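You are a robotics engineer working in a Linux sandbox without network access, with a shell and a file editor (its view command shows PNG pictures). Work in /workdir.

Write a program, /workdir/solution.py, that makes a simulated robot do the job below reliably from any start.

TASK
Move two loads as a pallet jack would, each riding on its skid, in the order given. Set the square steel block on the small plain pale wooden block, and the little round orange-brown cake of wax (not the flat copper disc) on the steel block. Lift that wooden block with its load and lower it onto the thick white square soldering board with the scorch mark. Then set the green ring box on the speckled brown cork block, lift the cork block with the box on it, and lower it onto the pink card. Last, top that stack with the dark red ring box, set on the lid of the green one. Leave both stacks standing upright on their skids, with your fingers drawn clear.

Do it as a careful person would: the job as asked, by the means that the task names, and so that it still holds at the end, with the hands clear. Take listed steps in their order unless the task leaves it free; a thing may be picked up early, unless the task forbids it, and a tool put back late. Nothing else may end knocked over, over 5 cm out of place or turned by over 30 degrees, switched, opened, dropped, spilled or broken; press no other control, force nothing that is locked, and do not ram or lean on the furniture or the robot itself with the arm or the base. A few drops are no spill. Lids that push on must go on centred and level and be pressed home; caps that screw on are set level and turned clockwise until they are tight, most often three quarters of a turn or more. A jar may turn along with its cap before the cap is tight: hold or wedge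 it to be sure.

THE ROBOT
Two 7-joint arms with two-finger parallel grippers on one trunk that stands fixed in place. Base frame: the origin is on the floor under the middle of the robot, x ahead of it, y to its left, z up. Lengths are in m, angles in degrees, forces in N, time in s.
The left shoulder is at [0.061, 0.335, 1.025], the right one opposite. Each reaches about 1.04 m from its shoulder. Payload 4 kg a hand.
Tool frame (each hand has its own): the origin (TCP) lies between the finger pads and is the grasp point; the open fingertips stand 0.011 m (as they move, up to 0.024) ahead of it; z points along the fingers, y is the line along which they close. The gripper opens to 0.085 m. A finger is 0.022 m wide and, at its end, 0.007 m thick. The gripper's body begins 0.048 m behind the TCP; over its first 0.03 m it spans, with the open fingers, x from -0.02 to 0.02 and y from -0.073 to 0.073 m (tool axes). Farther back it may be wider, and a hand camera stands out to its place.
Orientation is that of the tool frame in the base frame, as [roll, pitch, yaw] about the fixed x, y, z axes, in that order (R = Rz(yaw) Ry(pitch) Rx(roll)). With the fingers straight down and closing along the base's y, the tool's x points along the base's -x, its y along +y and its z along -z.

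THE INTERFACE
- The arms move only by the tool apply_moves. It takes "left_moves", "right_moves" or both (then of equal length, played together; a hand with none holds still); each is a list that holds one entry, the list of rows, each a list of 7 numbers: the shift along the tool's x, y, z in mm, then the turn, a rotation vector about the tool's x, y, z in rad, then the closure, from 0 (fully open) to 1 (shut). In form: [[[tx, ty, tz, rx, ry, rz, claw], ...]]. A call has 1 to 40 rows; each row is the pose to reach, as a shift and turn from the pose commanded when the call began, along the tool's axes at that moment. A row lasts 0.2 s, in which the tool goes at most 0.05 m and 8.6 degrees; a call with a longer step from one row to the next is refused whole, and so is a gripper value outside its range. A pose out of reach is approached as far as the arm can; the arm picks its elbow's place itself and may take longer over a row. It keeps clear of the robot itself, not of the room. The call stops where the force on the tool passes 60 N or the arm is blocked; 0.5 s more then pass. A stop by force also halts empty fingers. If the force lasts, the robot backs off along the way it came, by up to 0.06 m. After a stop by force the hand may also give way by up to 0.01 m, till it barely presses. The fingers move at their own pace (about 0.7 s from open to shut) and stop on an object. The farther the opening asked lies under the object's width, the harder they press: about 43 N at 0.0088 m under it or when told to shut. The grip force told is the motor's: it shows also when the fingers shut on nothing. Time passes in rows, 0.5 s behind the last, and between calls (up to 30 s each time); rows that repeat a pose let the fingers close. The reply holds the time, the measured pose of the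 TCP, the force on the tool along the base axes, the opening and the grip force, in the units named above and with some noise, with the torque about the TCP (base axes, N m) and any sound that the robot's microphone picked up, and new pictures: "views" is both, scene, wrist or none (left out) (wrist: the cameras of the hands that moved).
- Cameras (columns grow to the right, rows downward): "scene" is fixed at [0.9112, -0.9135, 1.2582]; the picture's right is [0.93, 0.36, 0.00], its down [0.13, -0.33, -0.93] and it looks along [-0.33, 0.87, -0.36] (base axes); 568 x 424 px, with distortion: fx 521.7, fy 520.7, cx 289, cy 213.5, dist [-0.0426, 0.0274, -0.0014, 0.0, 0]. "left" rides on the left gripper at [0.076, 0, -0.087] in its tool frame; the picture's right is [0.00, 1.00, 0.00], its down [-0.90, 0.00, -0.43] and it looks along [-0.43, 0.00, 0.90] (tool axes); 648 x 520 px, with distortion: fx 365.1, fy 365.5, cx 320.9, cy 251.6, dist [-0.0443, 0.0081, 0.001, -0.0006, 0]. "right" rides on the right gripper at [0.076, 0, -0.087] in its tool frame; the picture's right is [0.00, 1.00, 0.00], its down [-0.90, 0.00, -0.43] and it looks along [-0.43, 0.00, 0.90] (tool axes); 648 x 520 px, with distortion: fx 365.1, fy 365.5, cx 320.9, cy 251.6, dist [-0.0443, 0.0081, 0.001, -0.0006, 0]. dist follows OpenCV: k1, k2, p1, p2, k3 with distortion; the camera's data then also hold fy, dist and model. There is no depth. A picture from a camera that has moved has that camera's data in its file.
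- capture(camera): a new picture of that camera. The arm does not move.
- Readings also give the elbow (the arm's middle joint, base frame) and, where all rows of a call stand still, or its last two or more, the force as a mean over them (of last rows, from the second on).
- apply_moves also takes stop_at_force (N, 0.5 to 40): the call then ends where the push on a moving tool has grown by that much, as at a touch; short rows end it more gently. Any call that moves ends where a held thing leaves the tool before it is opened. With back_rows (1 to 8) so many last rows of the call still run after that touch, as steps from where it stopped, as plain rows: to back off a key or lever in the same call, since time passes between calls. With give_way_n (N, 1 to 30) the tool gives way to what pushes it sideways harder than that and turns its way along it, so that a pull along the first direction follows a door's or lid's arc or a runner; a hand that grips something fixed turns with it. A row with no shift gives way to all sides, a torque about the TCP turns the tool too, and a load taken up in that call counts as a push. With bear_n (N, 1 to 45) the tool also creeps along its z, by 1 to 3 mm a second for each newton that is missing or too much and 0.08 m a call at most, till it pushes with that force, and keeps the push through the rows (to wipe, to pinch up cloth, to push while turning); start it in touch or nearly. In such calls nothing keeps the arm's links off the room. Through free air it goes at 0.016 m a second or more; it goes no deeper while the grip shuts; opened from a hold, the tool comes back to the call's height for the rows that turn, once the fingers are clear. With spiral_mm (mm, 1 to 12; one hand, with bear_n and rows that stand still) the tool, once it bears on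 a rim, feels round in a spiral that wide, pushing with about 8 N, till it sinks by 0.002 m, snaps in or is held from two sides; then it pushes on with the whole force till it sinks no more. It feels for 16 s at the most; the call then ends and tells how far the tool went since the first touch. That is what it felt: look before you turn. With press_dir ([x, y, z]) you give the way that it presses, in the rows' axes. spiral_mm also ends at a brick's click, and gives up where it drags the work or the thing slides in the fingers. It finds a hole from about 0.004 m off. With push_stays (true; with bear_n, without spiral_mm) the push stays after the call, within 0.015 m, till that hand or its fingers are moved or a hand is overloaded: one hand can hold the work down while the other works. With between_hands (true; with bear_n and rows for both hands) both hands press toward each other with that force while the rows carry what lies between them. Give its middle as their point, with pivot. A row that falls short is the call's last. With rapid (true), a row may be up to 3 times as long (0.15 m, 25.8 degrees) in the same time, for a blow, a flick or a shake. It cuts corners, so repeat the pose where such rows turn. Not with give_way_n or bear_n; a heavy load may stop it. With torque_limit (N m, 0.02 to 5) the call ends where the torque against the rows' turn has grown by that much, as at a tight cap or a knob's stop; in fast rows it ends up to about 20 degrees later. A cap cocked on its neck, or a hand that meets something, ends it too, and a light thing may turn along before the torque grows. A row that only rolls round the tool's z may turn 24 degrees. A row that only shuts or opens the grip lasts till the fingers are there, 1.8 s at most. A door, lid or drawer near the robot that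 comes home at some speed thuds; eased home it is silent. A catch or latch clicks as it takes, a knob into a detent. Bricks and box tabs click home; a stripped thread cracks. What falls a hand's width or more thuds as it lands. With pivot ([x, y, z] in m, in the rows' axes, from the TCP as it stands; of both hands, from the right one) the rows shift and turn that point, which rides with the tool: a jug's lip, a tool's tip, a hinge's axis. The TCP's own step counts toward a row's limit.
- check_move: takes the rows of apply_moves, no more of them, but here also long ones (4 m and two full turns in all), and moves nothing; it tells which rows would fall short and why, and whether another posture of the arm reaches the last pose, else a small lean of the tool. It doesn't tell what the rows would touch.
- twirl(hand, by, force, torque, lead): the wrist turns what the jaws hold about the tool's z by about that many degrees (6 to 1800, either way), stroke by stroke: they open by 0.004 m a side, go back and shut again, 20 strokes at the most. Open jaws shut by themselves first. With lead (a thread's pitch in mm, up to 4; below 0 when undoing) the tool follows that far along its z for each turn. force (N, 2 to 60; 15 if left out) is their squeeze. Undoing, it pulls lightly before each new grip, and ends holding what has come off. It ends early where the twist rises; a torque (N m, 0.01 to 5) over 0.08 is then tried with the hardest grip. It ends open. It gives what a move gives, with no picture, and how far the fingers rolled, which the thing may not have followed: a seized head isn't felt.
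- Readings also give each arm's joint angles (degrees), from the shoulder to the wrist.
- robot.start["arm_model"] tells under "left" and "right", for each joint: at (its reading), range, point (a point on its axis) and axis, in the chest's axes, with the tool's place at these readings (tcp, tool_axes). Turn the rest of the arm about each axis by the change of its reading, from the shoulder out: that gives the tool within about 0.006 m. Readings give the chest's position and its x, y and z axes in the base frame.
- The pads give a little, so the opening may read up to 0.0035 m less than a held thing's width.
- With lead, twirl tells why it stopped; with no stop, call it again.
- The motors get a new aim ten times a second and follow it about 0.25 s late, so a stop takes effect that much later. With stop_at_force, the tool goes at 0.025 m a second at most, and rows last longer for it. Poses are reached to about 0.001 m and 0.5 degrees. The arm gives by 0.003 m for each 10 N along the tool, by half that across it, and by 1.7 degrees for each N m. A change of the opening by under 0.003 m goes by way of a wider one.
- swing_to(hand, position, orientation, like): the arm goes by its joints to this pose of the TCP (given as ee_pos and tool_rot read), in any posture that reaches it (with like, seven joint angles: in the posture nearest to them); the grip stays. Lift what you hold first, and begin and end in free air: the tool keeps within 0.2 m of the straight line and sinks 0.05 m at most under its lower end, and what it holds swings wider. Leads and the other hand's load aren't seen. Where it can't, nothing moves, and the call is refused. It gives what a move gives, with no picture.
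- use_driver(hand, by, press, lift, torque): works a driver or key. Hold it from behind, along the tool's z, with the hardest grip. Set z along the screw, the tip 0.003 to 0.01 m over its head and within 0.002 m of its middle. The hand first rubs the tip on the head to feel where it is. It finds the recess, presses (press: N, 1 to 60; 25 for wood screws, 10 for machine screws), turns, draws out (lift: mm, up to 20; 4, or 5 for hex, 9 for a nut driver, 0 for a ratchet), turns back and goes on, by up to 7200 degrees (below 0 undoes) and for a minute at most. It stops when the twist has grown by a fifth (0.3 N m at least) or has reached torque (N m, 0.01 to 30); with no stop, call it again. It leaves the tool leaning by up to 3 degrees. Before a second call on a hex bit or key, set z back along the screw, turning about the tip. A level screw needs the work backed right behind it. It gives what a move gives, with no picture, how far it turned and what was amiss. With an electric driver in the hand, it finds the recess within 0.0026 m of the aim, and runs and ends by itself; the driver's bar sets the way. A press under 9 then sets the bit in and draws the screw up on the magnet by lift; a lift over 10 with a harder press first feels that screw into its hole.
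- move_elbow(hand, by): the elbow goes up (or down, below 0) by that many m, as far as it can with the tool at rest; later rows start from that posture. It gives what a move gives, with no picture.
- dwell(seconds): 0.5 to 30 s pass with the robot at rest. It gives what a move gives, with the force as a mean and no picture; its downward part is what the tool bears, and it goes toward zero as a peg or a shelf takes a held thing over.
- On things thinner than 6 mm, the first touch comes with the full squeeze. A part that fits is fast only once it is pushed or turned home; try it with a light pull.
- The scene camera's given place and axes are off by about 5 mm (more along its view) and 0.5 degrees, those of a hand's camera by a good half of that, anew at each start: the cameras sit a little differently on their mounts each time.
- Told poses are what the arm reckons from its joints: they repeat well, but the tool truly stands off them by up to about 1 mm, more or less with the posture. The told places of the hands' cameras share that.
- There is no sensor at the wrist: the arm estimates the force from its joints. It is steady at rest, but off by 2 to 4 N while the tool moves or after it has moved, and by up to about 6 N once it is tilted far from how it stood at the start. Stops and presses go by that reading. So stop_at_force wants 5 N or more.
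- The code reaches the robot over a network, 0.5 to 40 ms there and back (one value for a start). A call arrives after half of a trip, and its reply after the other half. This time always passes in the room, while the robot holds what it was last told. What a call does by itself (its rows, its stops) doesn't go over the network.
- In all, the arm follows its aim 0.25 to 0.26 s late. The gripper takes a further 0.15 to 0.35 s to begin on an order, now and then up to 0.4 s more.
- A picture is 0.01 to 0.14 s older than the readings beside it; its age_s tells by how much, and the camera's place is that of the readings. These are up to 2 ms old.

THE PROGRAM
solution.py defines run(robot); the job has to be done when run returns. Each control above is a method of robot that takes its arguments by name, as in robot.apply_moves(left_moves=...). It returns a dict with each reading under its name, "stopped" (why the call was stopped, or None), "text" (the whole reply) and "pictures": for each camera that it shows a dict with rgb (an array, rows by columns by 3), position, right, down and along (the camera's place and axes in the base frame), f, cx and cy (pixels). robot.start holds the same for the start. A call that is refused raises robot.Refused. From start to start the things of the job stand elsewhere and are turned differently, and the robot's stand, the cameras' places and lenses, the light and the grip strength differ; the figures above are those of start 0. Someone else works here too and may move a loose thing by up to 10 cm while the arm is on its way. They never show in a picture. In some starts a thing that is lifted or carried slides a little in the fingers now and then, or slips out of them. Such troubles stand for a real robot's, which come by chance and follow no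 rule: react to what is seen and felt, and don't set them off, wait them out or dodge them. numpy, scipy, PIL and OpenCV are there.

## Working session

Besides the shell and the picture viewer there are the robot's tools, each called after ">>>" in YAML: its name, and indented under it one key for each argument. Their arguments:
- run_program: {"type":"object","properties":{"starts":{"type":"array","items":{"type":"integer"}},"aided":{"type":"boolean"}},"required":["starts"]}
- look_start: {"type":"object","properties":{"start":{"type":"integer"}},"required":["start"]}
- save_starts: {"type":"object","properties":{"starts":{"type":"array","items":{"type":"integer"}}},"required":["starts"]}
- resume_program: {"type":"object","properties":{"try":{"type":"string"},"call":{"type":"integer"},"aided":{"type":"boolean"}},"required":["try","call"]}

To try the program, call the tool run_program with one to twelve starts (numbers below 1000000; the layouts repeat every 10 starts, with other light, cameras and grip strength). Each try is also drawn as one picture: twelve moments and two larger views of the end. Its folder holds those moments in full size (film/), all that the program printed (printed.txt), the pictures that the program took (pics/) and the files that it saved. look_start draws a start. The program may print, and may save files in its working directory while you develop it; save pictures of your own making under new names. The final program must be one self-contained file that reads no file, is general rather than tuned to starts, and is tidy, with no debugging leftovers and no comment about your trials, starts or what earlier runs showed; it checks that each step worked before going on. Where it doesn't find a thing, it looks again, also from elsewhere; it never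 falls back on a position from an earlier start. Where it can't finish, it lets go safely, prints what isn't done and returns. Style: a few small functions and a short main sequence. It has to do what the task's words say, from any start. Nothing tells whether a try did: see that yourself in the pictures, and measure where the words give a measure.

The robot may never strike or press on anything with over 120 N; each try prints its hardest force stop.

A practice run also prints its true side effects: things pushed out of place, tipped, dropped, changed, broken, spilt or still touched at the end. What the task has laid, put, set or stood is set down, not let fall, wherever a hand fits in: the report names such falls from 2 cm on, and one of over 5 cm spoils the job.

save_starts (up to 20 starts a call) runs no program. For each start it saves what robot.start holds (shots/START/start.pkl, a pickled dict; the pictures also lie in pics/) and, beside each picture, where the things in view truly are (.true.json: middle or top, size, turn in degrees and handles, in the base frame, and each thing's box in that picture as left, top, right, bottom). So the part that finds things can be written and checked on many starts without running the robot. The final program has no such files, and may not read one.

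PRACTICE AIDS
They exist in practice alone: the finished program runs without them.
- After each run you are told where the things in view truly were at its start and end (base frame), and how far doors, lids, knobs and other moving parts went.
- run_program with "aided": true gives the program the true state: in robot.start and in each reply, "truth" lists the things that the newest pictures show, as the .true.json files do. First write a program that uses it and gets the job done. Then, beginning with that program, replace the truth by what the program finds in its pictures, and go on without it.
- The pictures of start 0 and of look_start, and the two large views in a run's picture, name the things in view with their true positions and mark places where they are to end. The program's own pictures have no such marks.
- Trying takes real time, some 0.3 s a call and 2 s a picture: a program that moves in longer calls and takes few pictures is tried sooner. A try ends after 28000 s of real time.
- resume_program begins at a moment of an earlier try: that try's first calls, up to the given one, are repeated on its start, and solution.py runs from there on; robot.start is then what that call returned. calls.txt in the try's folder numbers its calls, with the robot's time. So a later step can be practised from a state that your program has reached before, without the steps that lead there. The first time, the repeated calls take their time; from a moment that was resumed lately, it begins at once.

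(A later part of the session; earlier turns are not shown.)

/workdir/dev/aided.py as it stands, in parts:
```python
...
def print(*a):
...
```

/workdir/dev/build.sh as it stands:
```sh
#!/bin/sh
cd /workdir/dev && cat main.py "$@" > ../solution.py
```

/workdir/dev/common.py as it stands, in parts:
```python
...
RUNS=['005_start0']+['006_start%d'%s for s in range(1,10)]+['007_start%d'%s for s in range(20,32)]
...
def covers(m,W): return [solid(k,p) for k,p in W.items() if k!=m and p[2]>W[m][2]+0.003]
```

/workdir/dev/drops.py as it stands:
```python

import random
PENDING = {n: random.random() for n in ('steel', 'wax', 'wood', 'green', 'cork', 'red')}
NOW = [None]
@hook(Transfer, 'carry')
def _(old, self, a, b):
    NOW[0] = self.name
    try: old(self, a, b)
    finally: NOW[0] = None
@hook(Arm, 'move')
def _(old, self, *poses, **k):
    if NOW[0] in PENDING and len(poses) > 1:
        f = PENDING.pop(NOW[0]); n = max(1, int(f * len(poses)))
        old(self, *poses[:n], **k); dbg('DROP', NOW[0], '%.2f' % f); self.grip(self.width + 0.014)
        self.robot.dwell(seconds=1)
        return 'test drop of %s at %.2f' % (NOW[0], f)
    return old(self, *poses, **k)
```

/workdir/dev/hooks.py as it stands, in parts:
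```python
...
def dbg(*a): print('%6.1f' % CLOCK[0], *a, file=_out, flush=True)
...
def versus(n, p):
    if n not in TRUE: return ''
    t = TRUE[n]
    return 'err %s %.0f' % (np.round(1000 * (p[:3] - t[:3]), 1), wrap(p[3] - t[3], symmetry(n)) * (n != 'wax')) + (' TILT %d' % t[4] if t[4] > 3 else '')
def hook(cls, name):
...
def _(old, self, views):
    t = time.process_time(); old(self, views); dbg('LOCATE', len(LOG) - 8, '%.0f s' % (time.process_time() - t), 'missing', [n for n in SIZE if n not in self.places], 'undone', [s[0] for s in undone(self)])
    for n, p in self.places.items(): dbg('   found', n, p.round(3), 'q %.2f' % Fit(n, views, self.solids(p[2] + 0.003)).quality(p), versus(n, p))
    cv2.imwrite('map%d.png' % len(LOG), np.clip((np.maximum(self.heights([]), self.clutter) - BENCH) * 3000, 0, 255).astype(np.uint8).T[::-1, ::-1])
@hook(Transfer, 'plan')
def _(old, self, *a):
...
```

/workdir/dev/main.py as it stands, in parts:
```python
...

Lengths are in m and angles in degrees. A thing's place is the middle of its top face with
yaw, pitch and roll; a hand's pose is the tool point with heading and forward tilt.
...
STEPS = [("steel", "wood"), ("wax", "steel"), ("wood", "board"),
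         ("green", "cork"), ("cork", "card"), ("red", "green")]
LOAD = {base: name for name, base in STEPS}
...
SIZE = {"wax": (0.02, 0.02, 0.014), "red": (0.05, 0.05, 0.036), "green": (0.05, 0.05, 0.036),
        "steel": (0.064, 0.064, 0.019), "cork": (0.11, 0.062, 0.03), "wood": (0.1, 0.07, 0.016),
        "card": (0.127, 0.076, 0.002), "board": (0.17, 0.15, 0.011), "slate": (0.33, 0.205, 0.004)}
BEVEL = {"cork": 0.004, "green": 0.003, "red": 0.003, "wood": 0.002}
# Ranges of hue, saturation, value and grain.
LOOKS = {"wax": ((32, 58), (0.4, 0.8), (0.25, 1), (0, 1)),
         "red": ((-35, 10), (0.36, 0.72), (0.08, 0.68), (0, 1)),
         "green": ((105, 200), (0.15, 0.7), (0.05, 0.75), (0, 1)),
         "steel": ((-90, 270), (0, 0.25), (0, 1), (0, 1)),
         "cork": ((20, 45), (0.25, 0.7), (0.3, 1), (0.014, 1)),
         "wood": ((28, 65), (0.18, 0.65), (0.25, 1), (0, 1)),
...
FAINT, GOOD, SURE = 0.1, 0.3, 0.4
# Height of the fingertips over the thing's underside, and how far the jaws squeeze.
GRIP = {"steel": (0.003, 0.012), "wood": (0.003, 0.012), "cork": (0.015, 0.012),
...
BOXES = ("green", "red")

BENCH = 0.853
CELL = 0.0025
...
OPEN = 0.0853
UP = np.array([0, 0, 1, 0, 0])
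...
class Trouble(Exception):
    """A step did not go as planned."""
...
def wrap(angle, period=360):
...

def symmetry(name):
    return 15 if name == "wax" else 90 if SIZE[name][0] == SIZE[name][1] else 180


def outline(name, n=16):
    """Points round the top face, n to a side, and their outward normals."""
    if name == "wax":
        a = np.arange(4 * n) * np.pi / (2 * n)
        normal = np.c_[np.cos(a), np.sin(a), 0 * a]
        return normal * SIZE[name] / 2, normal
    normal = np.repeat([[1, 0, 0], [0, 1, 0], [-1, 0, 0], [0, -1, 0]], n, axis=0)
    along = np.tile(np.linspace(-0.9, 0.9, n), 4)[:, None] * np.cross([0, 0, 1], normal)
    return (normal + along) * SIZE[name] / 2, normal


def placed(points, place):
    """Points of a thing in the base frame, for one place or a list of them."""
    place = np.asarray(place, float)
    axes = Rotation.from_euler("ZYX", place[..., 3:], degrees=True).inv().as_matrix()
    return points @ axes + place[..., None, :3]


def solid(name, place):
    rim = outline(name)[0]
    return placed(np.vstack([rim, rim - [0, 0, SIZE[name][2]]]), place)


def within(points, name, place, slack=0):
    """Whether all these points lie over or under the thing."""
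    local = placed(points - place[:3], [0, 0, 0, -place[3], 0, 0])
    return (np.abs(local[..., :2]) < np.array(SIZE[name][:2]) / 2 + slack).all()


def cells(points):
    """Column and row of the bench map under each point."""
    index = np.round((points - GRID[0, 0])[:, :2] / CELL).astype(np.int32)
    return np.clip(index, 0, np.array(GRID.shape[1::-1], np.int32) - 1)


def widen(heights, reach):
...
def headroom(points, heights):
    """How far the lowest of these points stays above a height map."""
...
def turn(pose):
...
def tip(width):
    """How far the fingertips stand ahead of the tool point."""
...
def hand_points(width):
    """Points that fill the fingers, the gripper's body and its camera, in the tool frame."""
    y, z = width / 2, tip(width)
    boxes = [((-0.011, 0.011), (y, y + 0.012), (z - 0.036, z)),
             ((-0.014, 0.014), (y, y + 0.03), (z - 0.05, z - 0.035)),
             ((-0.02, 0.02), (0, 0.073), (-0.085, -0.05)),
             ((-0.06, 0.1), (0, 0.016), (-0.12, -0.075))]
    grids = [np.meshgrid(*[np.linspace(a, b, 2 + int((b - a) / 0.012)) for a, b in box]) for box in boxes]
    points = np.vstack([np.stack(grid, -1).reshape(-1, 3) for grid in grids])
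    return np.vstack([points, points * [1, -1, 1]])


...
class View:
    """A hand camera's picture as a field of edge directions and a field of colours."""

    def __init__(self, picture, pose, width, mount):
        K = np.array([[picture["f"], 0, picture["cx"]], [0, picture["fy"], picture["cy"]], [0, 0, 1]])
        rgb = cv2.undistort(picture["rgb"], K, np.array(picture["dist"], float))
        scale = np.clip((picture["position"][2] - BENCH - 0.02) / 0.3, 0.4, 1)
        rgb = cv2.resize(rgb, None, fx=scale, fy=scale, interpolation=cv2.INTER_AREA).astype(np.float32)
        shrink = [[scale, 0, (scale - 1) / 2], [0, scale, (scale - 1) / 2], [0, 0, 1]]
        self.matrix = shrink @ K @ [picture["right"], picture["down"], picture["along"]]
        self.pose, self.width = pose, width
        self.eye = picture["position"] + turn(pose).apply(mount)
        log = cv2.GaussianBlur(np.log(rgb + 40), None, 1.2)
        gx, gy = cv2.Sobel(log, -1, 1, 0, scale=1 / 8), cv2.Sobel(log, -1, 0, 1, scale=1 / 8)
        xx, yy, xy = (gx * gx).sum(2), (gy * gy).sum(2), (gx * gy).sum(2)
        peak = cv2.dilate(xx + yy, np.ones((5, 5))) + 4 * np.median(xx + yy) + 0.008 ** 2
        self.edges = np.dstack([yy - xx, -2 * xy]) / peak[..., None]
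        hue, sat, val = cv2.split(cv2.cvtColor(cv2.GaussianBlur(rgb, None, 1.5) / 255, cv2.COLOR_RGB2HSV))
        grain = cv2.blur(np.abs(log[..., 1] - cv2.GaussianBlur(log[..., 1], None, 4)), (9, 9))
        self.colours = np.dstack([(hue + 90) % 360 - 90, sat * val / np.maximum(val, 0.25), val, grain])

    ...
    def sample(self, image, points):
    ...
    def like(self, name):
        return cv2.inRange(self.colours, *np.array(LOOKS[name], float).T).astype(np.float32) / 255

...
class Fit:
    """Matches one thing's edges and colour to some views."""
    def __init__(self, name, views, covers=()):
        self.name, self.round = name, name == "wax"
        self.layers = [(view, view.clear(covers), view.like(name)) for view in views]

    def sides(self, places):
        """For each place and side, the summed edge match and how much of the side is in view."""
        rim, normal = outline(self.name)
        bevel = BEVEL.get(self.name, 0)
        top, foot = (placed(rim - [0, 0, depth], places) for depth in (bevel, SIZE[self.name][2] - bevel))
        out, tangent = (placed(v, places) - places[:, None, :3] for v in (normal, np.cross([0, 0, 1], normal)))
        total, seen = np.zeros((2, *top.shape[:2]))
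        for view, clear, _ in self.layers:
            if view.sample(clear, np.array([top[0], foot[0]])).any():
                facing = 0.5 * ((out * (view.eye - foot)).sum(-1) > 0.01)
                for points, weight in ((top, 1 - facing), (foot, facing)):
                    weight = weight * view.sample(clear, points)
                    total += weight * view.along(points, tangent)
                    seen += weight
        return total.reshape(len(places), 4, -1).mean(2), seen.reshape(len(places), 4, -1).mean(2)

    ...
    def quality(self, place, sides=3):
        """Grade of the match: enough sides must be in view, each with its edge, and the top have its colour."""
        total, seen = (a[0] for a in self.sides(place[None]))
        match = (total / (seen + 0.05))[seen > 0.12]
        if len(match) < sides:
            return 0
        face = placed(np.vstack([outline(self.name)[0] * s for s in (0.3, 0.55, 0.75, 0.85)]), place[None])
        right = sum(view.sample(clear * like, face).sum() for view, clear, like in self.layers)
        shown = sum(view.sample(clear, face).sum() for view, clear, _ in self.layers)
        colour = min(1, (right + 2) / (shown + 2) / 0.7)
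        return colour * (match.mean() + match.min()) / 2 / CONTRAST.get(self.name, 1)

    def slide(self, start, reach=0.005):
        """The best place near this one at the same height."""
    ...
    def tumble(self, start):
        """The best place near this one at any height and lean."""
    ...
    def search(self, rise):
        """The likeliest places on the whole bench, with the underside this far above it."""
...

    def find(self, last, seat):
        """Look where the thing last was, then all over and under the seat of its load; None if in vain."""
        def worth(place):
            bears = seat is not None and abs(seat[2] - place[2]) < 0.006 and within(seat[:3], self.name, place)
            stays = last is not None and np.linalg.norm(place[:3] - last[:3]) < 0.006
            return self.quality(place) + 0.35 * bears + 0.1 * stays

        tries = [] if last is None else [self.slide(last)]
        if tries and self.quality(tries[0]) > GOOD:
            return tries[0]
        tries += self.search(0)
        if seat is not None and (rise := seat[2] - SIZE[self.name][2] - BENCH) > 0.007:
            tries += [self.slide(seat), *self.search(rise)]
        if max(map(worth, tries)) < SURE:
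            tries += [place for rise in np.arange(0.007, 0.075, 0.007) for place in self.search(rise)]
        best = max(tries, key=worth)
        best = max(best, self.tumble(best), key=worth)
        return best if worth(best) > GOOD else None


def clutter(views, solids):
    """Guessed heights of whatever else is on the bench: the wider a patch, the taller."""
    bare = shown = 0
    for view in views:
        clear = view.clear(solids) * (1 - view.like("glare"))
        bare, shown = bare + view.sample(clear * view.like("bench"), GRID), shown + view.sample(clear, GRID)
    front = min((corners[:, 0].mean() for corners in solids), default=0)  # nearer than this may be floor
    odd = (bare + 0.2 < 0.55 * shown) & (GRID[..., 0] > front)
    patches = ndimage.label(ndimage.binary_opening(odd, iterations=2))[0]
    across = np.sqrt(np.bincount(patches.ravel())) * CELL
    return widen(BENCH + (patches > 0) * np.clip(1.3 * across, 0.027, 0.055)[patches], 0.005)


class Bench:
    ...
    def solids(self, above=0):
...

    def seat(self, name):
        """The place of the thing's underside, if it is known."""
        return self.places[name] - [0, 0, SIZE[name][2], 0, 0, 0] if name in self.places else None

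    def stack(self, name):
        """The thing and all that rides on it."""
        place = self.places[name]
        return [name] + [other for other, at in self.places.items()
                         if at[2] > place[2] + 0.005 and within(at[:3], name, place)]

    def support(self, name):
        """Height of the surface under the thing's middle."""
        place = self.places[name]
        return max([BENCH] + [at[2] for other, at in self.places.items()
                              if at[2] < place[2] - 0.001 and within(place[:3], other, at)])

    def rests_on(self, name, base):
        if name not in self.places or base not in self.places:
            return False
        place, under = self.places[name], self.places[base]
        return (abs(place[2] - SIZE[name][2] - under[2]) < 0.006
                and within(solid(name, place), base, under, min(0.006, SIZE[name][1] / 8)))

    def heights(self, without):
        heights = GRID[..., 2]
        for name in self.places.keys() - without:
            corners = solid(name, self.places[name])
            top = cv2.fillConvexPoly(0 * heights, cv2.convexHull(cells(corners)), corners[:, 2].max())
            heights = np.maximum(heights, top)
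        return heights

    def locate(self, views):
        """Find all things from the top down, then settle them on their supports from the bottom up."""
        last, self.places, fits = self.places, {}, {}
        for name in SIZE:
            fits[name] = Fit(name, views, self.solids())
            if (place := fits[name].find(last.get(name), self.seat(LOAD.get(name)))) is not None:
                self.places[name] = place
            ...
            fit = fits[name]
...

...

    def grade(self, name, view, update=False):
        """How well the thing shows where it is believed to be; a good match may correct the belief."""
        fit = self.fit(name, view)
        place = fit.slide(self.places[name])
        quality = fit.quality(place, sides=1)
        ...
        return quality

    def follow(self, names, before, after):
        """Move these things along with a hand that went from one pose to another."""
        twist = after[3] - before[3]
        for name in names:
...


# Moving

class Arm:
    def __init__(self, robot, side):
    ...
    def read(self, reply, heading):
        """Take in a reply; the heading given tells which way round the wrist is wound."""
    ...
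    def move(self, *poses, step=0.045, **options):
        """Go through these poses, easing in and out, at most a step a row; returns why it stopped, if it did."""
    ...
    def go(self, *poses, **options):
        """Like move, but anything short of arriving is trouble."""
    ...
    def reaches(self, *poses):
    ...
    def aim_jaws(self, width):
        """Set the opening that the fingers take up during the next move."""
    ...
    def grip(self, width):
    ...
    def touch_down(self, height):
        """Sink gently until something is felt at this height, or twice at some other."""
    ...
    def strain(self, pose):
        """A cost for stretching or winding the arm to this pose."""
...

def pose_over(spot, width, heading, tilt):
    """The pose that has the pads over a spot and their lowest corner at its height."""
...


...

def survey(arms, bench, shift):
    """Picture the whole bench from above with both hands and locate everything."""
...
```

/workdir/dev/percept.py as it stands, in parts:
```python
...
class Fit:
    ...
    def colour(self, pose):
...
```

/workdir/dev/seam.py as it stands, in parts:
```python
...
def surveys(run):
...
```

```bash
cd /workdir/dev && cp main.py main_v1.py && python - <<'E'
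s=open('main.py').read()
def sub(a,b,new,incl=False):
    global s
    i=s.index(a); j=s.index(b,i); s=s[:i]+new+s[j:]
def rep(a,b):
    global s
    assert s.count(a)==1,(a,s.count(a)); s=s.replace(a,b)
sub('Lengths are in m and angles','"""\nimport','''Lengths are in m and angles in degrees. A thing's place is the middle of its top face, its yaw and
its lean about the base's y and x; a hand's pose is the tool point, its heading and its forward tilt.
''')
rep('''BEVEL = {"cork": 0.004, "green": 0.003, "red": 0.003, "wood": 0.002}
''','''THINGS, BOXES = list(SIZE), ("green", "red")
# After a fall a thing may lie on its side, with its top toward its x axis, or stand on its head.
SIZE |= {"lying " + name: SIZE[name][::-1] for name in ("wax", *BOXES)}
SIZE |= {"upturned " + name: SIZE[name] for name in BOXES}
BEVEL = {"cork": 0.004, "green": 0.003, "red": 0.003, "wood": 0.002, "lying wax": 0.007}
''')
sub("# Height of the fingertips over","BENCH = 0.853",'''# How far the fingertips reach below the thing's middle, and how far the jaws squeeze.
GRIP = {"steel": (0.0065, 0.012), "wood": (0.005, 0.012), "cork": (0, 0.012),
        "wax": (0.004, 0.0025), "green": (0.01, 0.006), "red": (0.01, 0.006)}

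''')
sub("def symmetry(name):","def outline(",'''def kind(name):
    return name.split()[-1]


def symmetry(name):
    return 15 if name == "wax" else 90 if SIZE[name][0] == SIZE[name][1] else 180


''')
sub("def placed(points, place):","def solid(",'''def attitude(place):
    return Rotation.from_euler("zyx", np.asarray(place)[..., 3:], degrees=True)


def placed(points, place):
    """Points of a thing in the base frame, for one place or a list of them."""
    return points @ attitude(place).inv().as_matrix() + np.asarray(place)[..., None, :3]


def local(points, place):
    return attitude(place).inv().apply(points[..., :3] - place[:3])


''')
sub("def within(points","def cells(",'''def within(points, name, place, slack=0):
    """Whether all these points lie over or under the thing."""
    return (np.abs(local(points, place)[..., :2]) < np.array(SIZE[name][:2]) / 2 + slack).all()


def near(place, other):
    return other is not None and np.linalg.norm(place[:3] - other[:3]) < 0.006


''')
rep('''             ((-0.06, 0.1), (0, 0.016), (-0.12, -0.075))]''','''             ((-0.06, 0.1), (0, 0.016), (-0.12, -0.075)),
             ((-0.05, -0.04), (0, 0.035), (-0.33, -0.12))]''')
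rep('"""Points that fill the fingers, the gripper\'s body and its camera, in the tool frame."""','"""Points on the fingers, the gripper\'s body, its camera and the wrist, in the tool frame."""')
rep('''        log = cv2.GaussianBlur(np.log(rgb + 40), None, 1.2)
''','''        self.shade = np.log(rgb.mean(2) + 10)
        log = cv2.GaussianBlur(np.log(rgb + 40), None, 1.2)
''')
rep('''"""A hand camera's picture as a field of edge directions and a field of colours."""''','''"""A hand camera's picture as fields of shade, edge direction and colour."""''')
rep("np.array(LOOKS[name], float)","np.array(LOOKS[kind(name)], float)")
rep('''        self.name, self.round = name, name == "wax"
''','''        self.name, self.covers, self.round = name, covers, name == "wax"
''')
rep("bevel = BEVEL.get(self.name, 0)","bevel = BEVEL.get(self.name) or BEVEL.get(kind(self.name), 0)")
rep("CONTRAST.get(self.name, 1)","CONTRAST.get(kind(self.name), 1)")
sub("    def find(self, last, seat):","def clutter(",'''    def find(self, last=None, seat=None):
        """The best match's worth and place: where the thing last was, else anywhere, also under its load's seat."""
        def worth(place):
            bears = seat is not None and abs(local(seat, place)[2]) < 0.006 and within(seat, self.name, place)
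            return self.quality(place) + 0.35 * bears + 0.1 * near(place, last)

        tries = [] if last is None else [self.slide(last)]
        if not tries or self.quality(tries[0]) < GOOD:
            tries += self.search(0)
            if seat is not None and (rise := seat[2] - SIZE[self.name][2] - BENCH) > 0.007:
                tries += [self.slide(seat), *self.search(rise)]
            if max(map(worth, tries)) < SURE:
                tries += [place for rise in np.arange(0.007, 0.075, 0.007) for place in self.search(rise)]
            tries.append(self.tumble(max(tries, key=worth)))
        return max(map(worth, tries)), max(tries, key=worth)

    def seam(self, place):
        """Above zero if a box's seam shows on the side of its middle where the lid should be."""
        order = [2, 1, 0] if self.name.startswith("lying") else [0, 1, 2]
        rim, normal = outline(kind(self.name))
        bands = np.linspace(rim - [0, 0, 0.012], rim + [0, 0, 0.012], 25)[..., order]
        total, seen = 0, 0.01
        for view, clear, _ in self.layers:
            at = Fit(self.name, [view], self.covers).slide(place, 0.002)
            points, ray = placed(bands - [0, 0, SIZE[self.name][2] / 2], at), local(view.eye, at)
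            facing = np.clip(normal[:, order] @ ray / np.linalg.norm(ray) - 0.2, 0, 1)
            weight = facing * view.sample(clear, points).min(0)
            shade = (view.sample(view.shade, points) * weight).reshape(25, 4, -1).sum(2)
            crease = np.abs(shade[4:-4] - (shade[8:] + shade[:-8]) / 2)
            total, seen = total + (crease[-5:].max(0) - crease[:5].max(0)).sum(), seen + weight.sum()
        return total / seen


def how_it_fell(name, worth, place, views, covers):
    """Name, worth and place of a thing that has shifted, and so may no longer be upright."""
    lying = Fit("lying " + name, views, covers)
    other, at = lying.find()
    if other > worth:
        return lying.name, other, at + [0, 0, 0, 180 * (name in BOXES and lying.seam(at) < 0), 0, 0]
    if name in BOXES and Fit(name, views, covers).seam(place) < -0.012:
        return "upturned " + name, worth, place
    return name, worth, place


''')
sub("    def seat(self, name):","    def heights(self, without):",'''    def seat(self, name):
        """The place of the thing's underside, if it is known."""
        if name not in self.places:
            return None
        return np.r_[placed([0, 0, -SIZE[name][2]], self.places[name])[0], self.places[name][3:]]

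    def above(self, name, base):
        place, under = self.places[name], self.places[base]
        return local(place, under)[2] > 0.001 and within(place, base, under)

    def stack(self, name):
        """The thing and all that rides on it, from the bottom up."""
        return [name] + sorted((other for other in self.places if self.above(other, name)),
                               key=lambda other: self.places[other][2])

    def settled(self, name):
        """The place that the thing would have, flat on whatever is under its middle."""
        place = self.places[name]
        floors = [self.places[other] for other in self.places if self.above(name, other)]
        floor = min([np.r_[0, 0, BENCH, 0, 0, 0], *floors], key=lambda floor: local(place, floor)[2])
        return np.r_[place[:2], place[2] - local(place, floor)[2] + SIZE[name][2], place[3], floor[4:]]

    def rests_on(self, name, base):
        if name not in self.places or base not in self.places:
            return False
        under, slack = self.places[base], min(0.006, SIZE[name][1] / 8)
        return (abs(local(self.seat(name), under)[2]) < 0.006
                and within(solid(name, self.places[name]), base, under, slack))

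''')
sub("        last, self.places, fits = self.places, {}, {}","    def grade(self",'''        last, self.places = self.places, {}
        for name in THINGS:
            worth, place = Fit(name, views, self.solids()).find(last.get(name), self.seat(LOAD.get(name)))
            if last and "lying " + name in SIZE and not near(place, last.get(name)):
                name, worth, place = how_it_fell(name, worth, place, views, self.solids())
            if worth > GOOD:
                self.places[name] = place
        for name, place in reversed(self.places.items()):
            fit = self.fit(name, views)
            flat = fit.slide(self.settled(name))
            if abs(flat[2] - place[2]) < 0.006 or fit.quality(flat) > 0.75 * fit.quality(place):
                self.places[name] = flat
        self.clutter = clutter(views, self.solids())

    def fit(self, name, views):
        return Fit(name, views, self.solids(self.places[name][2] + 0.003))

''')
rep("fit = self.fit(name, view)\n","fit = self.fit(name, [view])\n")
sub("        twist = after[3] - before[3]","\n\n# Moving",'''        swing = turn(after) * turn(before).inv()
        for name in names:
            place = self.places[name]
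            self.places[name] = np.r_[after[:3] + swing.apply(place[:3] - before[:3]),
                                      (swing * attitude(place)).as_euler("zyx", degrees=True)]
''')
sub("def pose_over(","def survey(",'''def hold(width, depth, tilt):
    """The tool point's offset, in tool axes, from a spot that the pads cover and reach this far below."""
    end, lean = tip(width), np.radians(tilt)
    offset = [(0.011 - end) * np.sin(lean), 0, end * np.cos(lean) + 0.011 * abs(np.sin(lean)) - depth]
    return turn([0, 0, 0, 0, tilt]).inv().apply(offset)


def pose_at(spot, offset, heading, tilt):
    return np.r_[spot[:3] + turn([0, 0, 0, heading, tilt]).apply(offset), heading, tilt]


class Transfer:
    """One step of the job: a thing, with what rides on it, goes onto its base.

    A thing that has toppled gets a quarter turn toward upright on the way.
    """

    def __init__(self, bench, name, base):
        found = [other for other in bench.places if kind(other) == name]
        if not found or base not in bench.places:
            raise Trouble(f"the {base if found else name} is not to be seen")
        self.bench, self.name, self.base, self.toppled = bench, found[0], base, found[0] != name
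        self.size, (self.depth, self.squeeze) = SIZE[self.name], GRIP[name]
        self.stack = bench.stack(self.name)
        self.heights = bench.heights(self.stack)
        self.tall = bench.places[self.stack[-1]][2] - self.middle()[2] + self.size[2] / 2
        self.arm = self.gap = self.pick = self.drop = None

    def middle(self):
        """The place of the thing's middle; if it leans, as low as its support lets it be."""
        place, flat = self.bench.places[self.name], self.bench.settled(self.name)
        x, y, z = placed([0, 0, -self.size[2] / 2], place)[0]
        return np.r_[x, y, max(flat[2] - self.size[2] / 2, z - 0.014), place[3:]]

    def options(self, arm, gap, spot, offset, period, tilt, margins):
        """Costs and poses of the ways to have the fingers round the thing at a spot."""
        points = hand_points(gap)
        for heading in wrap(spot[3] + np.arange(0, 360, period)):
            pose = pose_at(spot, offset, heading, tilt)
            if (cost := arm.strain(pose)) < np.inf:
                hand = turn(pose).apply(points) + pose[:3]
                sure, guessed = (sum(headroom(hand, heights) < 0.001 for heights in maps) for maps in margins)
                askew = abs(turn(pose).apply([0, 1, 0]) @ attitude(spot).apply([0, 0, 1]))
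                yield cost + sure ** 2 / 6 + guessed ** 2 / 12 + 10 * askew, pose

    def plan(self, arms, failed):
        """Choose hand, opening, tilt and headings: in easy reach, clear of other things, unlike failed tries."""
        name, base = self.name, self.bench.places[self.base]
        margins = [[widen(heights, k * CELL) for k in range(7)] for heights in (self.heights, self.bench.clutter)]
        start, goal = self.middle(), base + [0, 0, self.size[0 if self.toppled else 2] / 2, 0, 0, 0]
        period = 360 if self.toppled and kind(name) in BOXES and name.startswith("lying") else symmetry(name)
        tilts = (-20, -15) if self.toppled else range(0, 56, 5)
        plans = []
        for arm, spare, tilt in itertools.product(arms, (0.024, 0.013), tilts):
            gap, offset = min(OPEN, self.size[1] + spare), hold(self.size[1], self.depth, tilt)
            picks = self.options(arm, gap, start, offset, period, tilt, margins)
            drops = self.options(arm, gap, goal, offset, symmetry(kind(name)), tilt + 90 * self.toppled, margins)
            for (first, pick), (second, drop) in itertools.product(picks, drops):
                cost = first + second + 1.5 * (spare < 0.02) + (tilt / 35) ** 2 + ((drop[3] - pick[3]) / 150) ** 2
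                cost += sum(np.abs((pick - old) / [0.02, 0.02, 0.02, 30, 12]).max() < 1 for old in failed)
                plans.append((cost, arm, gap, pick, drop))
        for _, arm, gap, pick, drop in sorted(plans, key=lambda plan: plan[0])[:30]:
            if arm.reaches(pick + 0.13 * UP, pick, pick + 0.05 * UP, drop + 0.05 * UP, drop, drop + 0.13 * UP):
                self.arm, self.gap, self.pick, self.drop = arm, gap, pick, drop
                return
        raise Trouble(f"no hand can take the {name} to the {self.base}")

    def confirm(self, names, least, update=False):
        view = self.arm.view()
        grades = [self.bench.grade(name, view, update) for name in names]
        if (min if update else max)(grades) < least:
            raise Trouble(f"the {self.name} is not as it should be")

    def take(self):
        """Come down round the thing, seeing at each stage that it is still there, and grip it."""
        arm, (heading, tilt) = self.arm, self.pick[3:]
        arm.go(self.pick + 0.13 * UP)
        self.confirm(self.stack[1:] or self.stack, GOOD, update=True)
        middle = self.middle()
        heading += wrap(middle[3] - heading, symmetry(self.name))
        self.pick = pose_at(middle, hold(self.size[1], self.depth, tilt), heading, tilt)
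        arm.aim_jaws(self.gap)
        arm.go(self.pick + (self.tall + 0.01) * UP)
        self.confirm(self.stack, FAINT)
        if arm.move(self.pick, step=0.008, stop_at_force=10):
            early = arm.pose[2] + 0.002 - self.pick[2]
            if middle[2] - self.depth + early > self.bench.places[self.name][2] - 0.005:
                raise Trouble(f"the fingers met something beside the {self.name}")
            self.pick, self.drop = self.pick + early * UP, self.drop + early * UP
            arm.go(self.pick)
        self.confirm(self.stack, FAINT)
        arm.grip(self.size[1] - self.squeeze)
        self.check_hold()

    def check_hold(self):
        if not self.arm.holding or abs(self.arm.width - self.size[1]) > 0.004:
            raise Trouble(f"the {self.name} is not in the fingers")

    def carry(self, start, end):
        """Carry the load from over one pose to over another, just clear of what lies between."""
        load = solid(self.name, self.bench.places[self.name])
        load = np.vstack([load, (load + self.bench.seat(self.name)[:3]) / 2])
        body = np.vstack([hand_points(self.arm.width), turn(start).inv().apply(load - start[:3])])
        ground = widen(np.maximum(self.heights, self.bench.clutter), 0.015).clip(BENCH + 0.012)
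        path = np.linspace(start, end, 30)
        need = np.array([pose[2] + 0.02 - headroom(turn(pose).apply(body) + pose[:3], ground) for pose in path])
        along = np.linalg.norm((path - start) * [1, 1, 0, 0.001, 0.001], axis=1)
        path[:, 2] = (need - 0.7 * np.abs(along - along[:, None])).max(1)
        for poses, step in ((path[:1], 0.01), (path, 0.025)):
            self.arm.go(*poses, step=step)
            self.check_hold()
        self.bench.follow(self.stack, start, self.arm.pose)

    def deliver(self):
        """Bring the load onto its base and let go; if the base has gone, bring it back."""
        arm, bench = self.arm, self.bench
        self.carry(self.pick, self.drop)
        over, view = arm.pose, arm.view()
        hidden = bench.fit(self.base, [view]).hidden(bench.places[self.base])
        there = hidden or bench.grade(self.base, view) > FAINT
        if not there or arm.move(self.drop + 0.018 * UP, step=0.008, stop_at_force=10):
            self.check_hold()
            self.carry(over, self.pick)
            raise Trouble(f"the way onto the {self.base} is not as it should be")
        arm.touch_down(self.drop[2])
        bench.follow(self.stack, over, self.drop)
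        for name in self.stack:
            bench.places[name] = bench.settled(name)
        arm.grip(self.gap)
        arm.go(self.drop + (self.tall + 0.01) * UP, step=0.02)

    def check(self):
        """See from above that the load stands on its base; shut a lid that has come ajar."""
        arm, bench, name = self.arm, self.bench, self.name
        if self.toppled:
            raise Trouble(f"the {name} has been turned over")
        arm.aim_jaws(OPEN)
        arm.go(self.drop + 0.13 * UP)
        if name in BOXES and bench.grade(name, arm.view()) < SURE:
            self.shut_lid()
        self.confirm(self.stack[1:] or self.stack, GOOD, update=True)
        if not all(bench.rests_on(*step) for step in STEPS if step[0] in self.stack):
            raise Trouble(f"the {name} does not sit well on the {self.base}")

    def shut_lid(self):
        arm, high = self.arm, self.arm.pose
        lid = pose_at(self.bench.places[self.name], hold(0, 0, high[4]), *high[3:])
        arm.grip(0)
        arm.go(lid + 0.04 * UP)
        arm.move(lid - 0.002 * UP, step=0.003, stop_at_force=7)
        arm.go(high)
        arm.grip(OPEN)


''')
open('main.py','w').write(s)
h=open('hooks.py').read()
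h=h.replace("[n for n in SIZE if n not in self.places]","[n for n in THINGS if n not in self.places]").replace("    if n not in TRUE: return ''\n    t = TRUE[n]","    if kind(n) not in TRUE: return ''\n    t = TRUE[kind(n)]")
h=h.replace("@hook(Transfer, 'plan')","""@hook(Fit, 'seam')
def _(old, self, p):
    r = old(self, p); dbg('  SEAM', self.name, '%.3f' % r); return r
@hook(Fit, 'find')
def _(old, self, *a):
    r = old(self, *a)
    if kind(self.name) != self.name or r[0] < 0.42: dbg('  FIND', self.name, '%.2f' % r[0], r[1].round(3))
    return r
@hook(Transfer, 'plan')""")
open('hooks.py','w').write(h)
E
cat > seam3.py <<'E'
from seam import *
runs=RUNS+sorted(os.path.basename(d) for d in glob.glob('/workdir/runs/01[01]*')); out=[]
for run in runs[int(sys.argv[1])::2]:
    seen={}
    for i,vs,W,tilt,E in surveys(run):
        for n in ('wax','green','red'):
            if n not in W or near(W[n],seen.get(n)) or (n=='green' and near(W[n]+[0,0,.036,0,0,0],W['red'])): continue
            seen[n]=W[n]; p=W[n].copy(); t=tilt.get(n,0); cov=covers(n,W) if t<5 else []
            if t>175: p[2]-=0.012
            f=Fit(n,vs,cov); g=Fit('lying '+n,vs,cov)
            def best(f):
                z=p[2]-SIZE[n][2] if t<5 or t>175 else BENCH
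                c=[f.slide(np.r_[p[:2],z+SIZE[f.name][2],y,0,0],0.009) for y in range(0,symmetry(f.name),15)]
                b=max(c,key=f.quality); return max(b,f.tumble(b),key=f.quality)
            a,b=best(f),best(g)
            out.append((run,i,n,t,f.quality(a),g.quality(b),f.seam(a) if n!='wax' else 0,g.seam(b) if n!='wax' and 60<t<120 else 0,b[3]))
pickle.dump(out,open('seam%s.pkl'%sys.argv[1],'wb'))
E
rm off2.pkl; python -c "import common"; (python seam3.py 0 & python seam3.py 1; wait) 2>&1 | tail; cat > seam4.py <<'E'
import pickle,numpy as np
np.set_printoptions(suppress=True,precision=3,linewidth=200)
D=pickle.load(open('seam0.pkl','rb'))+pickle.load(open('seam1.pkl','rb'))
for n in ('wax','green','red'):
    U=np.array([d[4:7] for d in D if d[2]==n and d[3]<5]); print(n,len(U),'upright-lying',np.percentile(U[:,0]-U[:,1],[0,3,10,50]),'seam',np.percentile(U[:,2],[0,3,10,50]))
for d in D:
    if d[3]>=5: print(d[:3],np.array(d[3:]))
E
python seam4.py
```

```text
wax 53 upright-lying [0.299 0.35  0.386 0.531] seam [0. 0. 0. 0.]
green 44 upright-lying [0.123 0.141 0.281 0.356] seam [0.007 0.013 0.025 0.047]
red 45 upright-lying [0.132 0.2   0.244 0.337] seam [-0.016 -0.015  0.001  0.028]
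('011_start50', 65, 'wax') [12.     0.279  0.197  0.     0.    45.956]
('011_start50', 79, 'wax') [12.     0.166  0.103  0.     0.    87.916]
('011_start52', 97, 'red') [ 90.      0.3     0.605   0.002   0.229 154.184]
('011_start53', 98, 'red') [180.      0.591   0.309  -0.044   0.     82.895]
('011_start53', 112, 'red') [180.      0.67    0.22   -0.072   0.     88.157]
```

```bash
cd /workdir/dev; python - <<'E'
import pickle,numpy as np
np.set_printoptions(suppress=True,precision=3,linewidth=200)
D=pickle.load(open('seam0.pkl','rb'))+pickle.load(open('seam1.pkl','rb'))
for d in sorted([d for d in D if d[2]!='wax' and d[3]<5],key=lambda d:d[6])[:9]: print(d[:3],np.array(d[3:]))
E
python -c "import ast;ast.parse(open('/workdir/dev/main.py').read())"; wc -l main.py; awk 'length>120{print FILENAME": "FNR": "length}' main.py
```

```text
('007_start23', 0, 'red') [ 0.     0.694  0.252 -0.016  0.    77.12 ]
('007_start31', 0, 'red') [ 0.     0.591  0.272 -0.016  0.    -5.168]
('006_start1', 0, 'red') [ 0.     0.593  0.229 -0.013  0.    -5.963]
('007_start21', 0, 'red') [ 0.     0.615  0.296 -0.007  0.    -5.637]
('010_start45', 0, 'red') [ 0.     0.642  0.292 -0.002  0.    13.966]
('006_start9', 0, 'red') [ 0.     0.599  0.369  0.004  0.    98.51 ]
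('010_start42', 0, 'red') [  0.      0.638   0.255   0.006   0.    144.588]
('010_start45', 50, 'red') [ 0.     0.624  0.409  0.007  0.    85.516]
('006_start7', 0, 'green') [ 0.     0.608  0.471  0.007  0.    93.708]
755 main.py
```

```bash
cd /workdir/dev; grep -c "" main_v1.py; grep -n "^def \|^class " main.py | tr '\n' ' '; (python seam.py 0 & python seam.py 1; wait); cat > seam2.py <<'E'
import pickle,numpy as np
np.set_printoptions(suppress=True,precision=3,linewidth=200)
D=pickle.load(open('seam0.pkl','rb'))+pickle.load(open('seam1.pkl','rb'))
def run(f,name,lo=0.2):
    R=[]
    for run,i,n,up,p,rec in D:
        a=0; den=1e-9
        for face,clear,g,val,al in rec:
            w=(np.clip(face-lo,0,1)*clear[6:31].min(0)).reshape(4,-1)
            for k in range(4):
                if w[k].sum()>0:
                    pr=(g.reshape(37,4,-1)[:,k]*w[k]).sum(1); a+=f(pr); den+=w[k].sum()
        R.append((a/den,up))
    R=np.array(R); u=R[R[:,1]==1,0]; print(name,lo,np.percentile(u,[0,1,5,25,50]),'inverted',R[R[:,1]==0,0])
for lo in (0.2,0.3):
  for h in (3,4):
    for a,b in ((4,8),(4,7),(3,7),(3,6)):
      c=lambda p,e:abs(p[e]-(p[e-h]+p[e+h])/2)
      run(lambda p:max(c(p,18-e) for e in range(a,b+1))-max(c(p,18+e) for e in range(a,b+1)),'h%d %d-%d'%(h,a,b),lo)
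E
python seam2.py
```

```text
688
52:class Trouble(Exception): 58:def wrap(angle, period=360): 62:def kind(name): 66:def symmetry(name): 70:def outline(name, n=16): 81:def attitude(place): 85:def placed(points, place): 90:def local(points, place): 94:def solid(name, place): 99:def within(points, name, place, slack=0): 104:def near(place, other): 108:def cells(points): 114:def widen(heights, reach): 118:def headroom(points, heights): 124:def turn(pose): 128:def tip(width): 133:def hand_parts(width): 144:def hand_points(width): 157:def climb(score, start, span, rounds=4, n=5): 169:class View: 217:def mount_error(views): 233:class Fit: 352:def how_it_fell(name, worth, place, views, covers): 363:def clutter(views, solids): 376:class Bench: 461:class Arm: 555:def hold(width, depth, tilt): 562:def pose_at(spot, offset, heading, tilt): 566:class Transfer: 709:def survey(arms, bench, shift): 725:def withdraw(arms): 730:def undone(bench): 734:def run(robot): h3 4-8 0.2 [-0.026 -0.004  0.003  0.022  0.032] inverted [-0.027 -0.052]
h3 4-7 0.2 [-0.024  0.     0.009  0.021  0.032] inverted [-0.027 -0.046]
h3 3-7 0.2 [-0.024  0.     0.008  0.019  0.029] inverted [-0.027 -0.047]
h3 3-6 0.2 [-0.012 -0.001  0.006  0.018  0.025] inverted [-0.028 -0.034]
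h4 4-8 0.2 [-0.042 -0.016  0.     0.027  0.04 ] inverted [-0.035 -0.068]
h4 4-7 0.2 [-0.038 -0.     0.008  0.026  0.038] inverted [-0.035 -0.065]
h4 3-7 0.2 [-0.038 -0.     0.007  0.023  0.037] inverted [-0.036 -0.064]
h4 3-6 0.2 [-0.011 -0.001  0.008  0.023  0.034] inverted [-0.039 -0.062]
h3 4-8 0.3 [-0.026 -0.004  0.     0.023  0.033] inverted [-0.034 -0.057]
h3 4-7 0.3 [-0.024 -0.001  0.     0.021  0.031] inverted [-0.032 -0.049]
h3 3-7 0.3 [-0.024 -0.001  0.     0.02   0.03 ] inverted [-0.032 -0.05 ]
h3 3-6 0.3 [-0.012 -0.003  0.     0.018  0.026] inverted [-0.032 -0.036]
h4 4-8 0.3 [-0.042 -0.011  0.     0.027  0.04 ] inverted [-0.043 -0.075]
h4 4-7 0.3 [-0.037 -0.003  0.     0.024  0.039] inverted [-0.04 -0.07]
h4 3-7 0.3 [-0.037 -0.003  0.     0.022  0.036] inverted [-0.041 -0.07 ]
h4 3-6 0.3 [-0.01  -0.002  0.     0.022  0.035] inverted [-0.041 -0.068]
```

```bash
cd /workdir/dev; python - <<'E'
s=open('main.py').read()
s=s.replace("np.linspace(rim - [0, 0, 0.012], rim + [0, 0, 0.012], 25)","np.linspace(rim - [0, 0, 0.01], rim + [0, 0, 0.01], 21)").replace("reshape(25, 4, -1)","reshape(len(bands), 4, -1)")
s=s.replace("crease[-5:].max(0) - crease[:5].max(0)","crease[-4:].max(0) - crease[:4].max(0)").replace("seam(place) < -0.012","seam(place) < -0.018")
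open('main.py','w').write(s)
open('drops.py','w').write('''
import random
PENDING = {n: random.uniform(0.002, 0.018) for n in ('wax', 'wood', 'green', 'red')}
NOW = [None]
ATTEMPTS = 16
@hook(Transfer, 'carry')
def _(old, self, a, b):
    NOW[0] = self
    try: old(self, a, b)
    finally: NOW[0] = None
@hook(Arm, 'move')
def _(old, self, *poses, **k):
    t = NOW[0]
    if t and t.name in PENDING and len(poses) > 1:
        out = PENDING.pop(t.name) * (0.4 if t.name == 'wax' else 1); base = t.bench.places[t.base]
        shift = t.middle()[:3] - t.pick[:3]
        P = np.array([np.interp(np.linspace(0, 29, 300), np.arange(30), c) for c in np.array(poses).T]).T
        n = next(i for i, p in enumerate(P) if within(p[:3] + shift, t.base, base, out))
        old(self, *P[:n + 1], **k); dbg('DROP', t.name, '%.3f' % out); self.grip(self.width + 0.02)
        self.robot.dwell(seconds=1)
        return 'test drop of ' + t.name
    return old(self, *poses, **k)
''')
E
./build.sh hooks.py drops.py; cat > sumry.sh <<'E'
#!/bin/sh
grep -E "PLAN|TROUBLE|DROP|SEAM|FIND|LID|TILT.*|unreach" /workdir/runs/$1/debug.txt | grep -v " grade " | cut -c1-${2:-150}
E
chmod +x sumry.sh
```

```text
(no output)
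```

>>> run_program:
  starts: [54,55]
  aided: true

```text
start 54: the program ran to its end; ended at 925 s after 500 calls; force stops 0; side effects: none; picture: runs/012_start54/film.png
truly, at the start (base frame, m): steel bench block middle [0.722, 0.441, 0.862], turned 94.0 degrees; wooden block middle [0.717, 0.24, 0.861], turned -117.0 degrees; beeswax cake middle [0.634, 0.248, 0.86], turned 2.0 degrees; steel bench block top [0.722, 0.441, 0.872], turned 86.0 degrees; soldering board top [0.801, -0.115, 0.868], turned -90.0 degrees; ring box middle [0.556, -0.189, 0.865], turned -68.0 degrees; sanding block middle [0.588, -0.092, 0.868], turned -172.0 degrees; index card middle [0.692, -0.338, 0.854], turned -172.0 degrees; ring box middle [0.684, -0.447, 0.865], turned 114.0 degrees; green ring box lid middle [0.556, -0.189, 0.885], turned to -0.0 degrees (shut 0.0, open 95.0); small cup middle [0.786, 0.082, 0.866], turned -90.0 degrees; copper blank middle [0.62, -0.46, 0.854], turned -90.0 degrees; red ring box lid middle [0.684, -0.447, 0.885], turned to -0.0 degrees (shut 0.0, open 95.0); polishing point middle [0.809, 0.05, 0.86], turned -82.0 degrees
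truly, at the end (base frame, m): steel bench block middle [0.797, -0.007, 0.882], turned 90.0 degrees; wooden block middle [0.803, -0.007, 0.865], turned 176.0 degrees; beeswax cake middle [0.799, -0.006, 0.902], turned -11.0 degrees; steel bench block top [0.797, -0.007, 0.892], turned 82.0 degrees; soldering board top [0.809, -0.119, 0.868], turned -90.0 degrees; ring box middle [0.556, -0.189, 0.865], turned -68.0 degrees; sanding block middle [0.588, -0.092, 0.868], turned -172.0 degrees; index card middle [0.692, -0.338, 0.854], turned -172.0 degrees; ring box middle [0.684, -0.447, 0.865], turned 114.0 degrees; green ring box lid middle [0.556, -0.189, 0.885], turned to -0.0 degrees (shut 0.0, open 95.0); copper blank middle [0.62, -0.46, 0.854], turned -90.0 degrees; red ring box lid middle [0.684, -0.447, 0.885], turned to -0.0 degrees (shut 0.0, open 95.0); copper tongs middle [0.591, -0.695, 0.858], turned -90.0 degrees; tongs leg middle [0.61, -0.689, 0.858], turned to -0.0 degrees (shut 0.0, open 10.0); quench bowl middle [0.81, -0.49, 0.878], turned -90.0 degrees
truly, parts that move: green ring box lid turns from 0 (shut) to 95 (open) degrees: -0 at the start, -0 to -0 on the way, -0 at the end; red ring box lid turns from 0 (shut) to 95 (open) degrees: -0 at the start, -0 to -0 on the way, -0 at the end; tongs leg turns from 0 (shut) to 10 (open) degrees: -0 at the start, -0 to -0 on the way, -0 at the end; findings box catch turns from 0 (shut) to 80 (open) degrees: -0 at the start, -0 to -0 on the way, -0 at the end; findings box lid turns from 0 (shut) to 100 (open) degrees: -0 at the start, -0 to -0 on the way, -0 at the end
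Looking again: the steel is not as it should be.
Looking again: the left hand did not arrive: test drop of wax.
Looking again: the right hand did not arrive: test drop of wood.
Looking again: the wood is not to be seen.
Looking again: the steel is not as it should be.
Looking again: the steel is not as it should be.
Looking again: the steel is not as it should be.
Looking again: the steel is not as it should be.
Looking again: the steel is not as it should be.
Looking again: the steel is not as it should be.
Looking again: the steel is not as it should be.
Looking again: the steel is not as it should be.
Looking again: the steel is not as it should be.
Looking again: the steel is not as it should be.
Looking again: the right hand did not arrive: out of reach.
Looking again: the right hand did not arrive: out of reach.
Not done: wood onto board, green onto cork, cork onto card, red onto green

start 55: the program ran to its end; ended at 1157 s after 587 calls; force stops 0; side effects: spare box tipped; picture: runs/012_start55/film.png
truly, at the start (base frame, m): steel bench block middle [0.799, 0.216, 0.862], turned 154.0 degrees; wooden block middle [0.631, 0.184, 0.861], turned 43.0 degrees; beeswax cake middle [0.71, 0.338, 0.86], turned 163.0 degrees; steel bench block top [0.799, 0.216, 0.872], turned 146.0 degrees; soldering board top [0.801, -0.065, 0.868], turned -90.0 degrees; ring box middle [0.613, -0.218, 0.865], turned -75.0 degrees; sanding block middle [0.591, -0.113, 0.868], turned 93.0 degrees; index card middle [0.767, -0.328, 0.854], turned -3.0 degrees; ring box middle [0.557, -0.499, 0.865], turned -76.0 degrees; green ring box lid middle [0.613, -0.218, 0.885], turned to -0.0 degrees (shut 0.0, open 95.0); red ring box lid middle [0.557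, -0.499, 0.885], turned to -0.0 degrees (shut 0.0, open 95.0)
truly, at the end (base frame, m): steel bench block middle [0.8, -0.061, 0.893], turned 82.0 degrees; wooden block middle [0.8, -0.059, 0.876], turned -8.0 degrees; beeswax cake middle [0.801, -0.061, 0.91], turned -83.0 degrees; steel bench block top [0.8, -0.061, 0.903], turned 74.0 degrees; soldering board top [0.798, -0.058, 0.868], turned -93.0 degrees; ring box middle [0.765, -0.329, 0.897], turned -93.0 degrees; sanding block middle [0.766, -0.329, 0.87], turned -3.0 degrees; index card middle [0.767, -0.328, 0.854], turned -3.0 degrees; ring box middle [0.76, -0.331, 0.946], turned 15.0 degrees; green ring box lid middle [0.765, -0.329, 0.917], turned to -0.0 degrees (shut 0.0, open 95.0); copper blank middle [0.614, -0.411, 0.854], turned -87.0 degrees; red ring box lid middle [0.78, -0.332, 0.946], turned to 0.5 degrees (shut 0.0, open 95.0); copper tongs middle [0.591, -0.645, 0.858], turned -90.0 degrees; tongs leg middle [0.61, -0.639, 0.858], turned to -0.0 degrees (shut 0.0, open 10.0); quench bowl middle [0.81, -0.44, 0.878], turned -90.0 degrees; bottle cap middle [0.75, -0.705, 0.979], turned -90.0 degrees
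truly, parts that move: green ring box lid turns from 0 (shut) to 95 (open) degrees: -0 at the start, -0 to -0 on the way, -0 at the end; red ring box lid turns from 0 (shut) to 95 (open) degrees: -0 at the start, -0 to 0.6 on the way, 0.5 at the end; tongs leg turns from 0 (shut) to 10 (open) degrees: -0 at the start, -0 to -0 on the way, -0 at the end; findings box catch turns from 0 (shut) to 80 (open) degrees: -0 at the start, -0 to -0 on the way, -0 at the end; findings box lid turns from 0 (shut) to 100 (open) degrees: -0 at the start, -0 to -0 on the way, -0 at the end; gas slider slides from 0 (shut) to 8 (open) mm: 0 at the start, 0 to 0 on the way, 0 at the end; igniter button slides from 0 (shut) to 5 (open) mm: -0 at the start, -0 to -0 on the way, -0 at the end
Looking again: the left hand did not arrive: test drop of wax.
Looking again: the right hand did not arrive: test drop of wood.
Looking again: the steel is not as it should be.
Looking again: the right hand did not arrive: out of reach.
Looking again: the right hand did not arrive: out of reach.
Looking again: the right hand did not arrive: out of reach.
Looking again: the right hand did not arrive: out of reach.
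Looking again: the right hand did not arrive: out of reach.
Looking again: the steel is not as it should be.
Looking again: the right hand did not arrive: test drop of green.
Looking again: the lying green has been turned over.
Looking again: the right hand did not arrive: test drop of red.
Looking again: the upturned red has been turned over.
Looking again: no hand can take the lying red to the green.
Looking again: no hand can take the lying red to the green.
Looking again: no hand can take the lying red to the green.
Not done: red onto green
```

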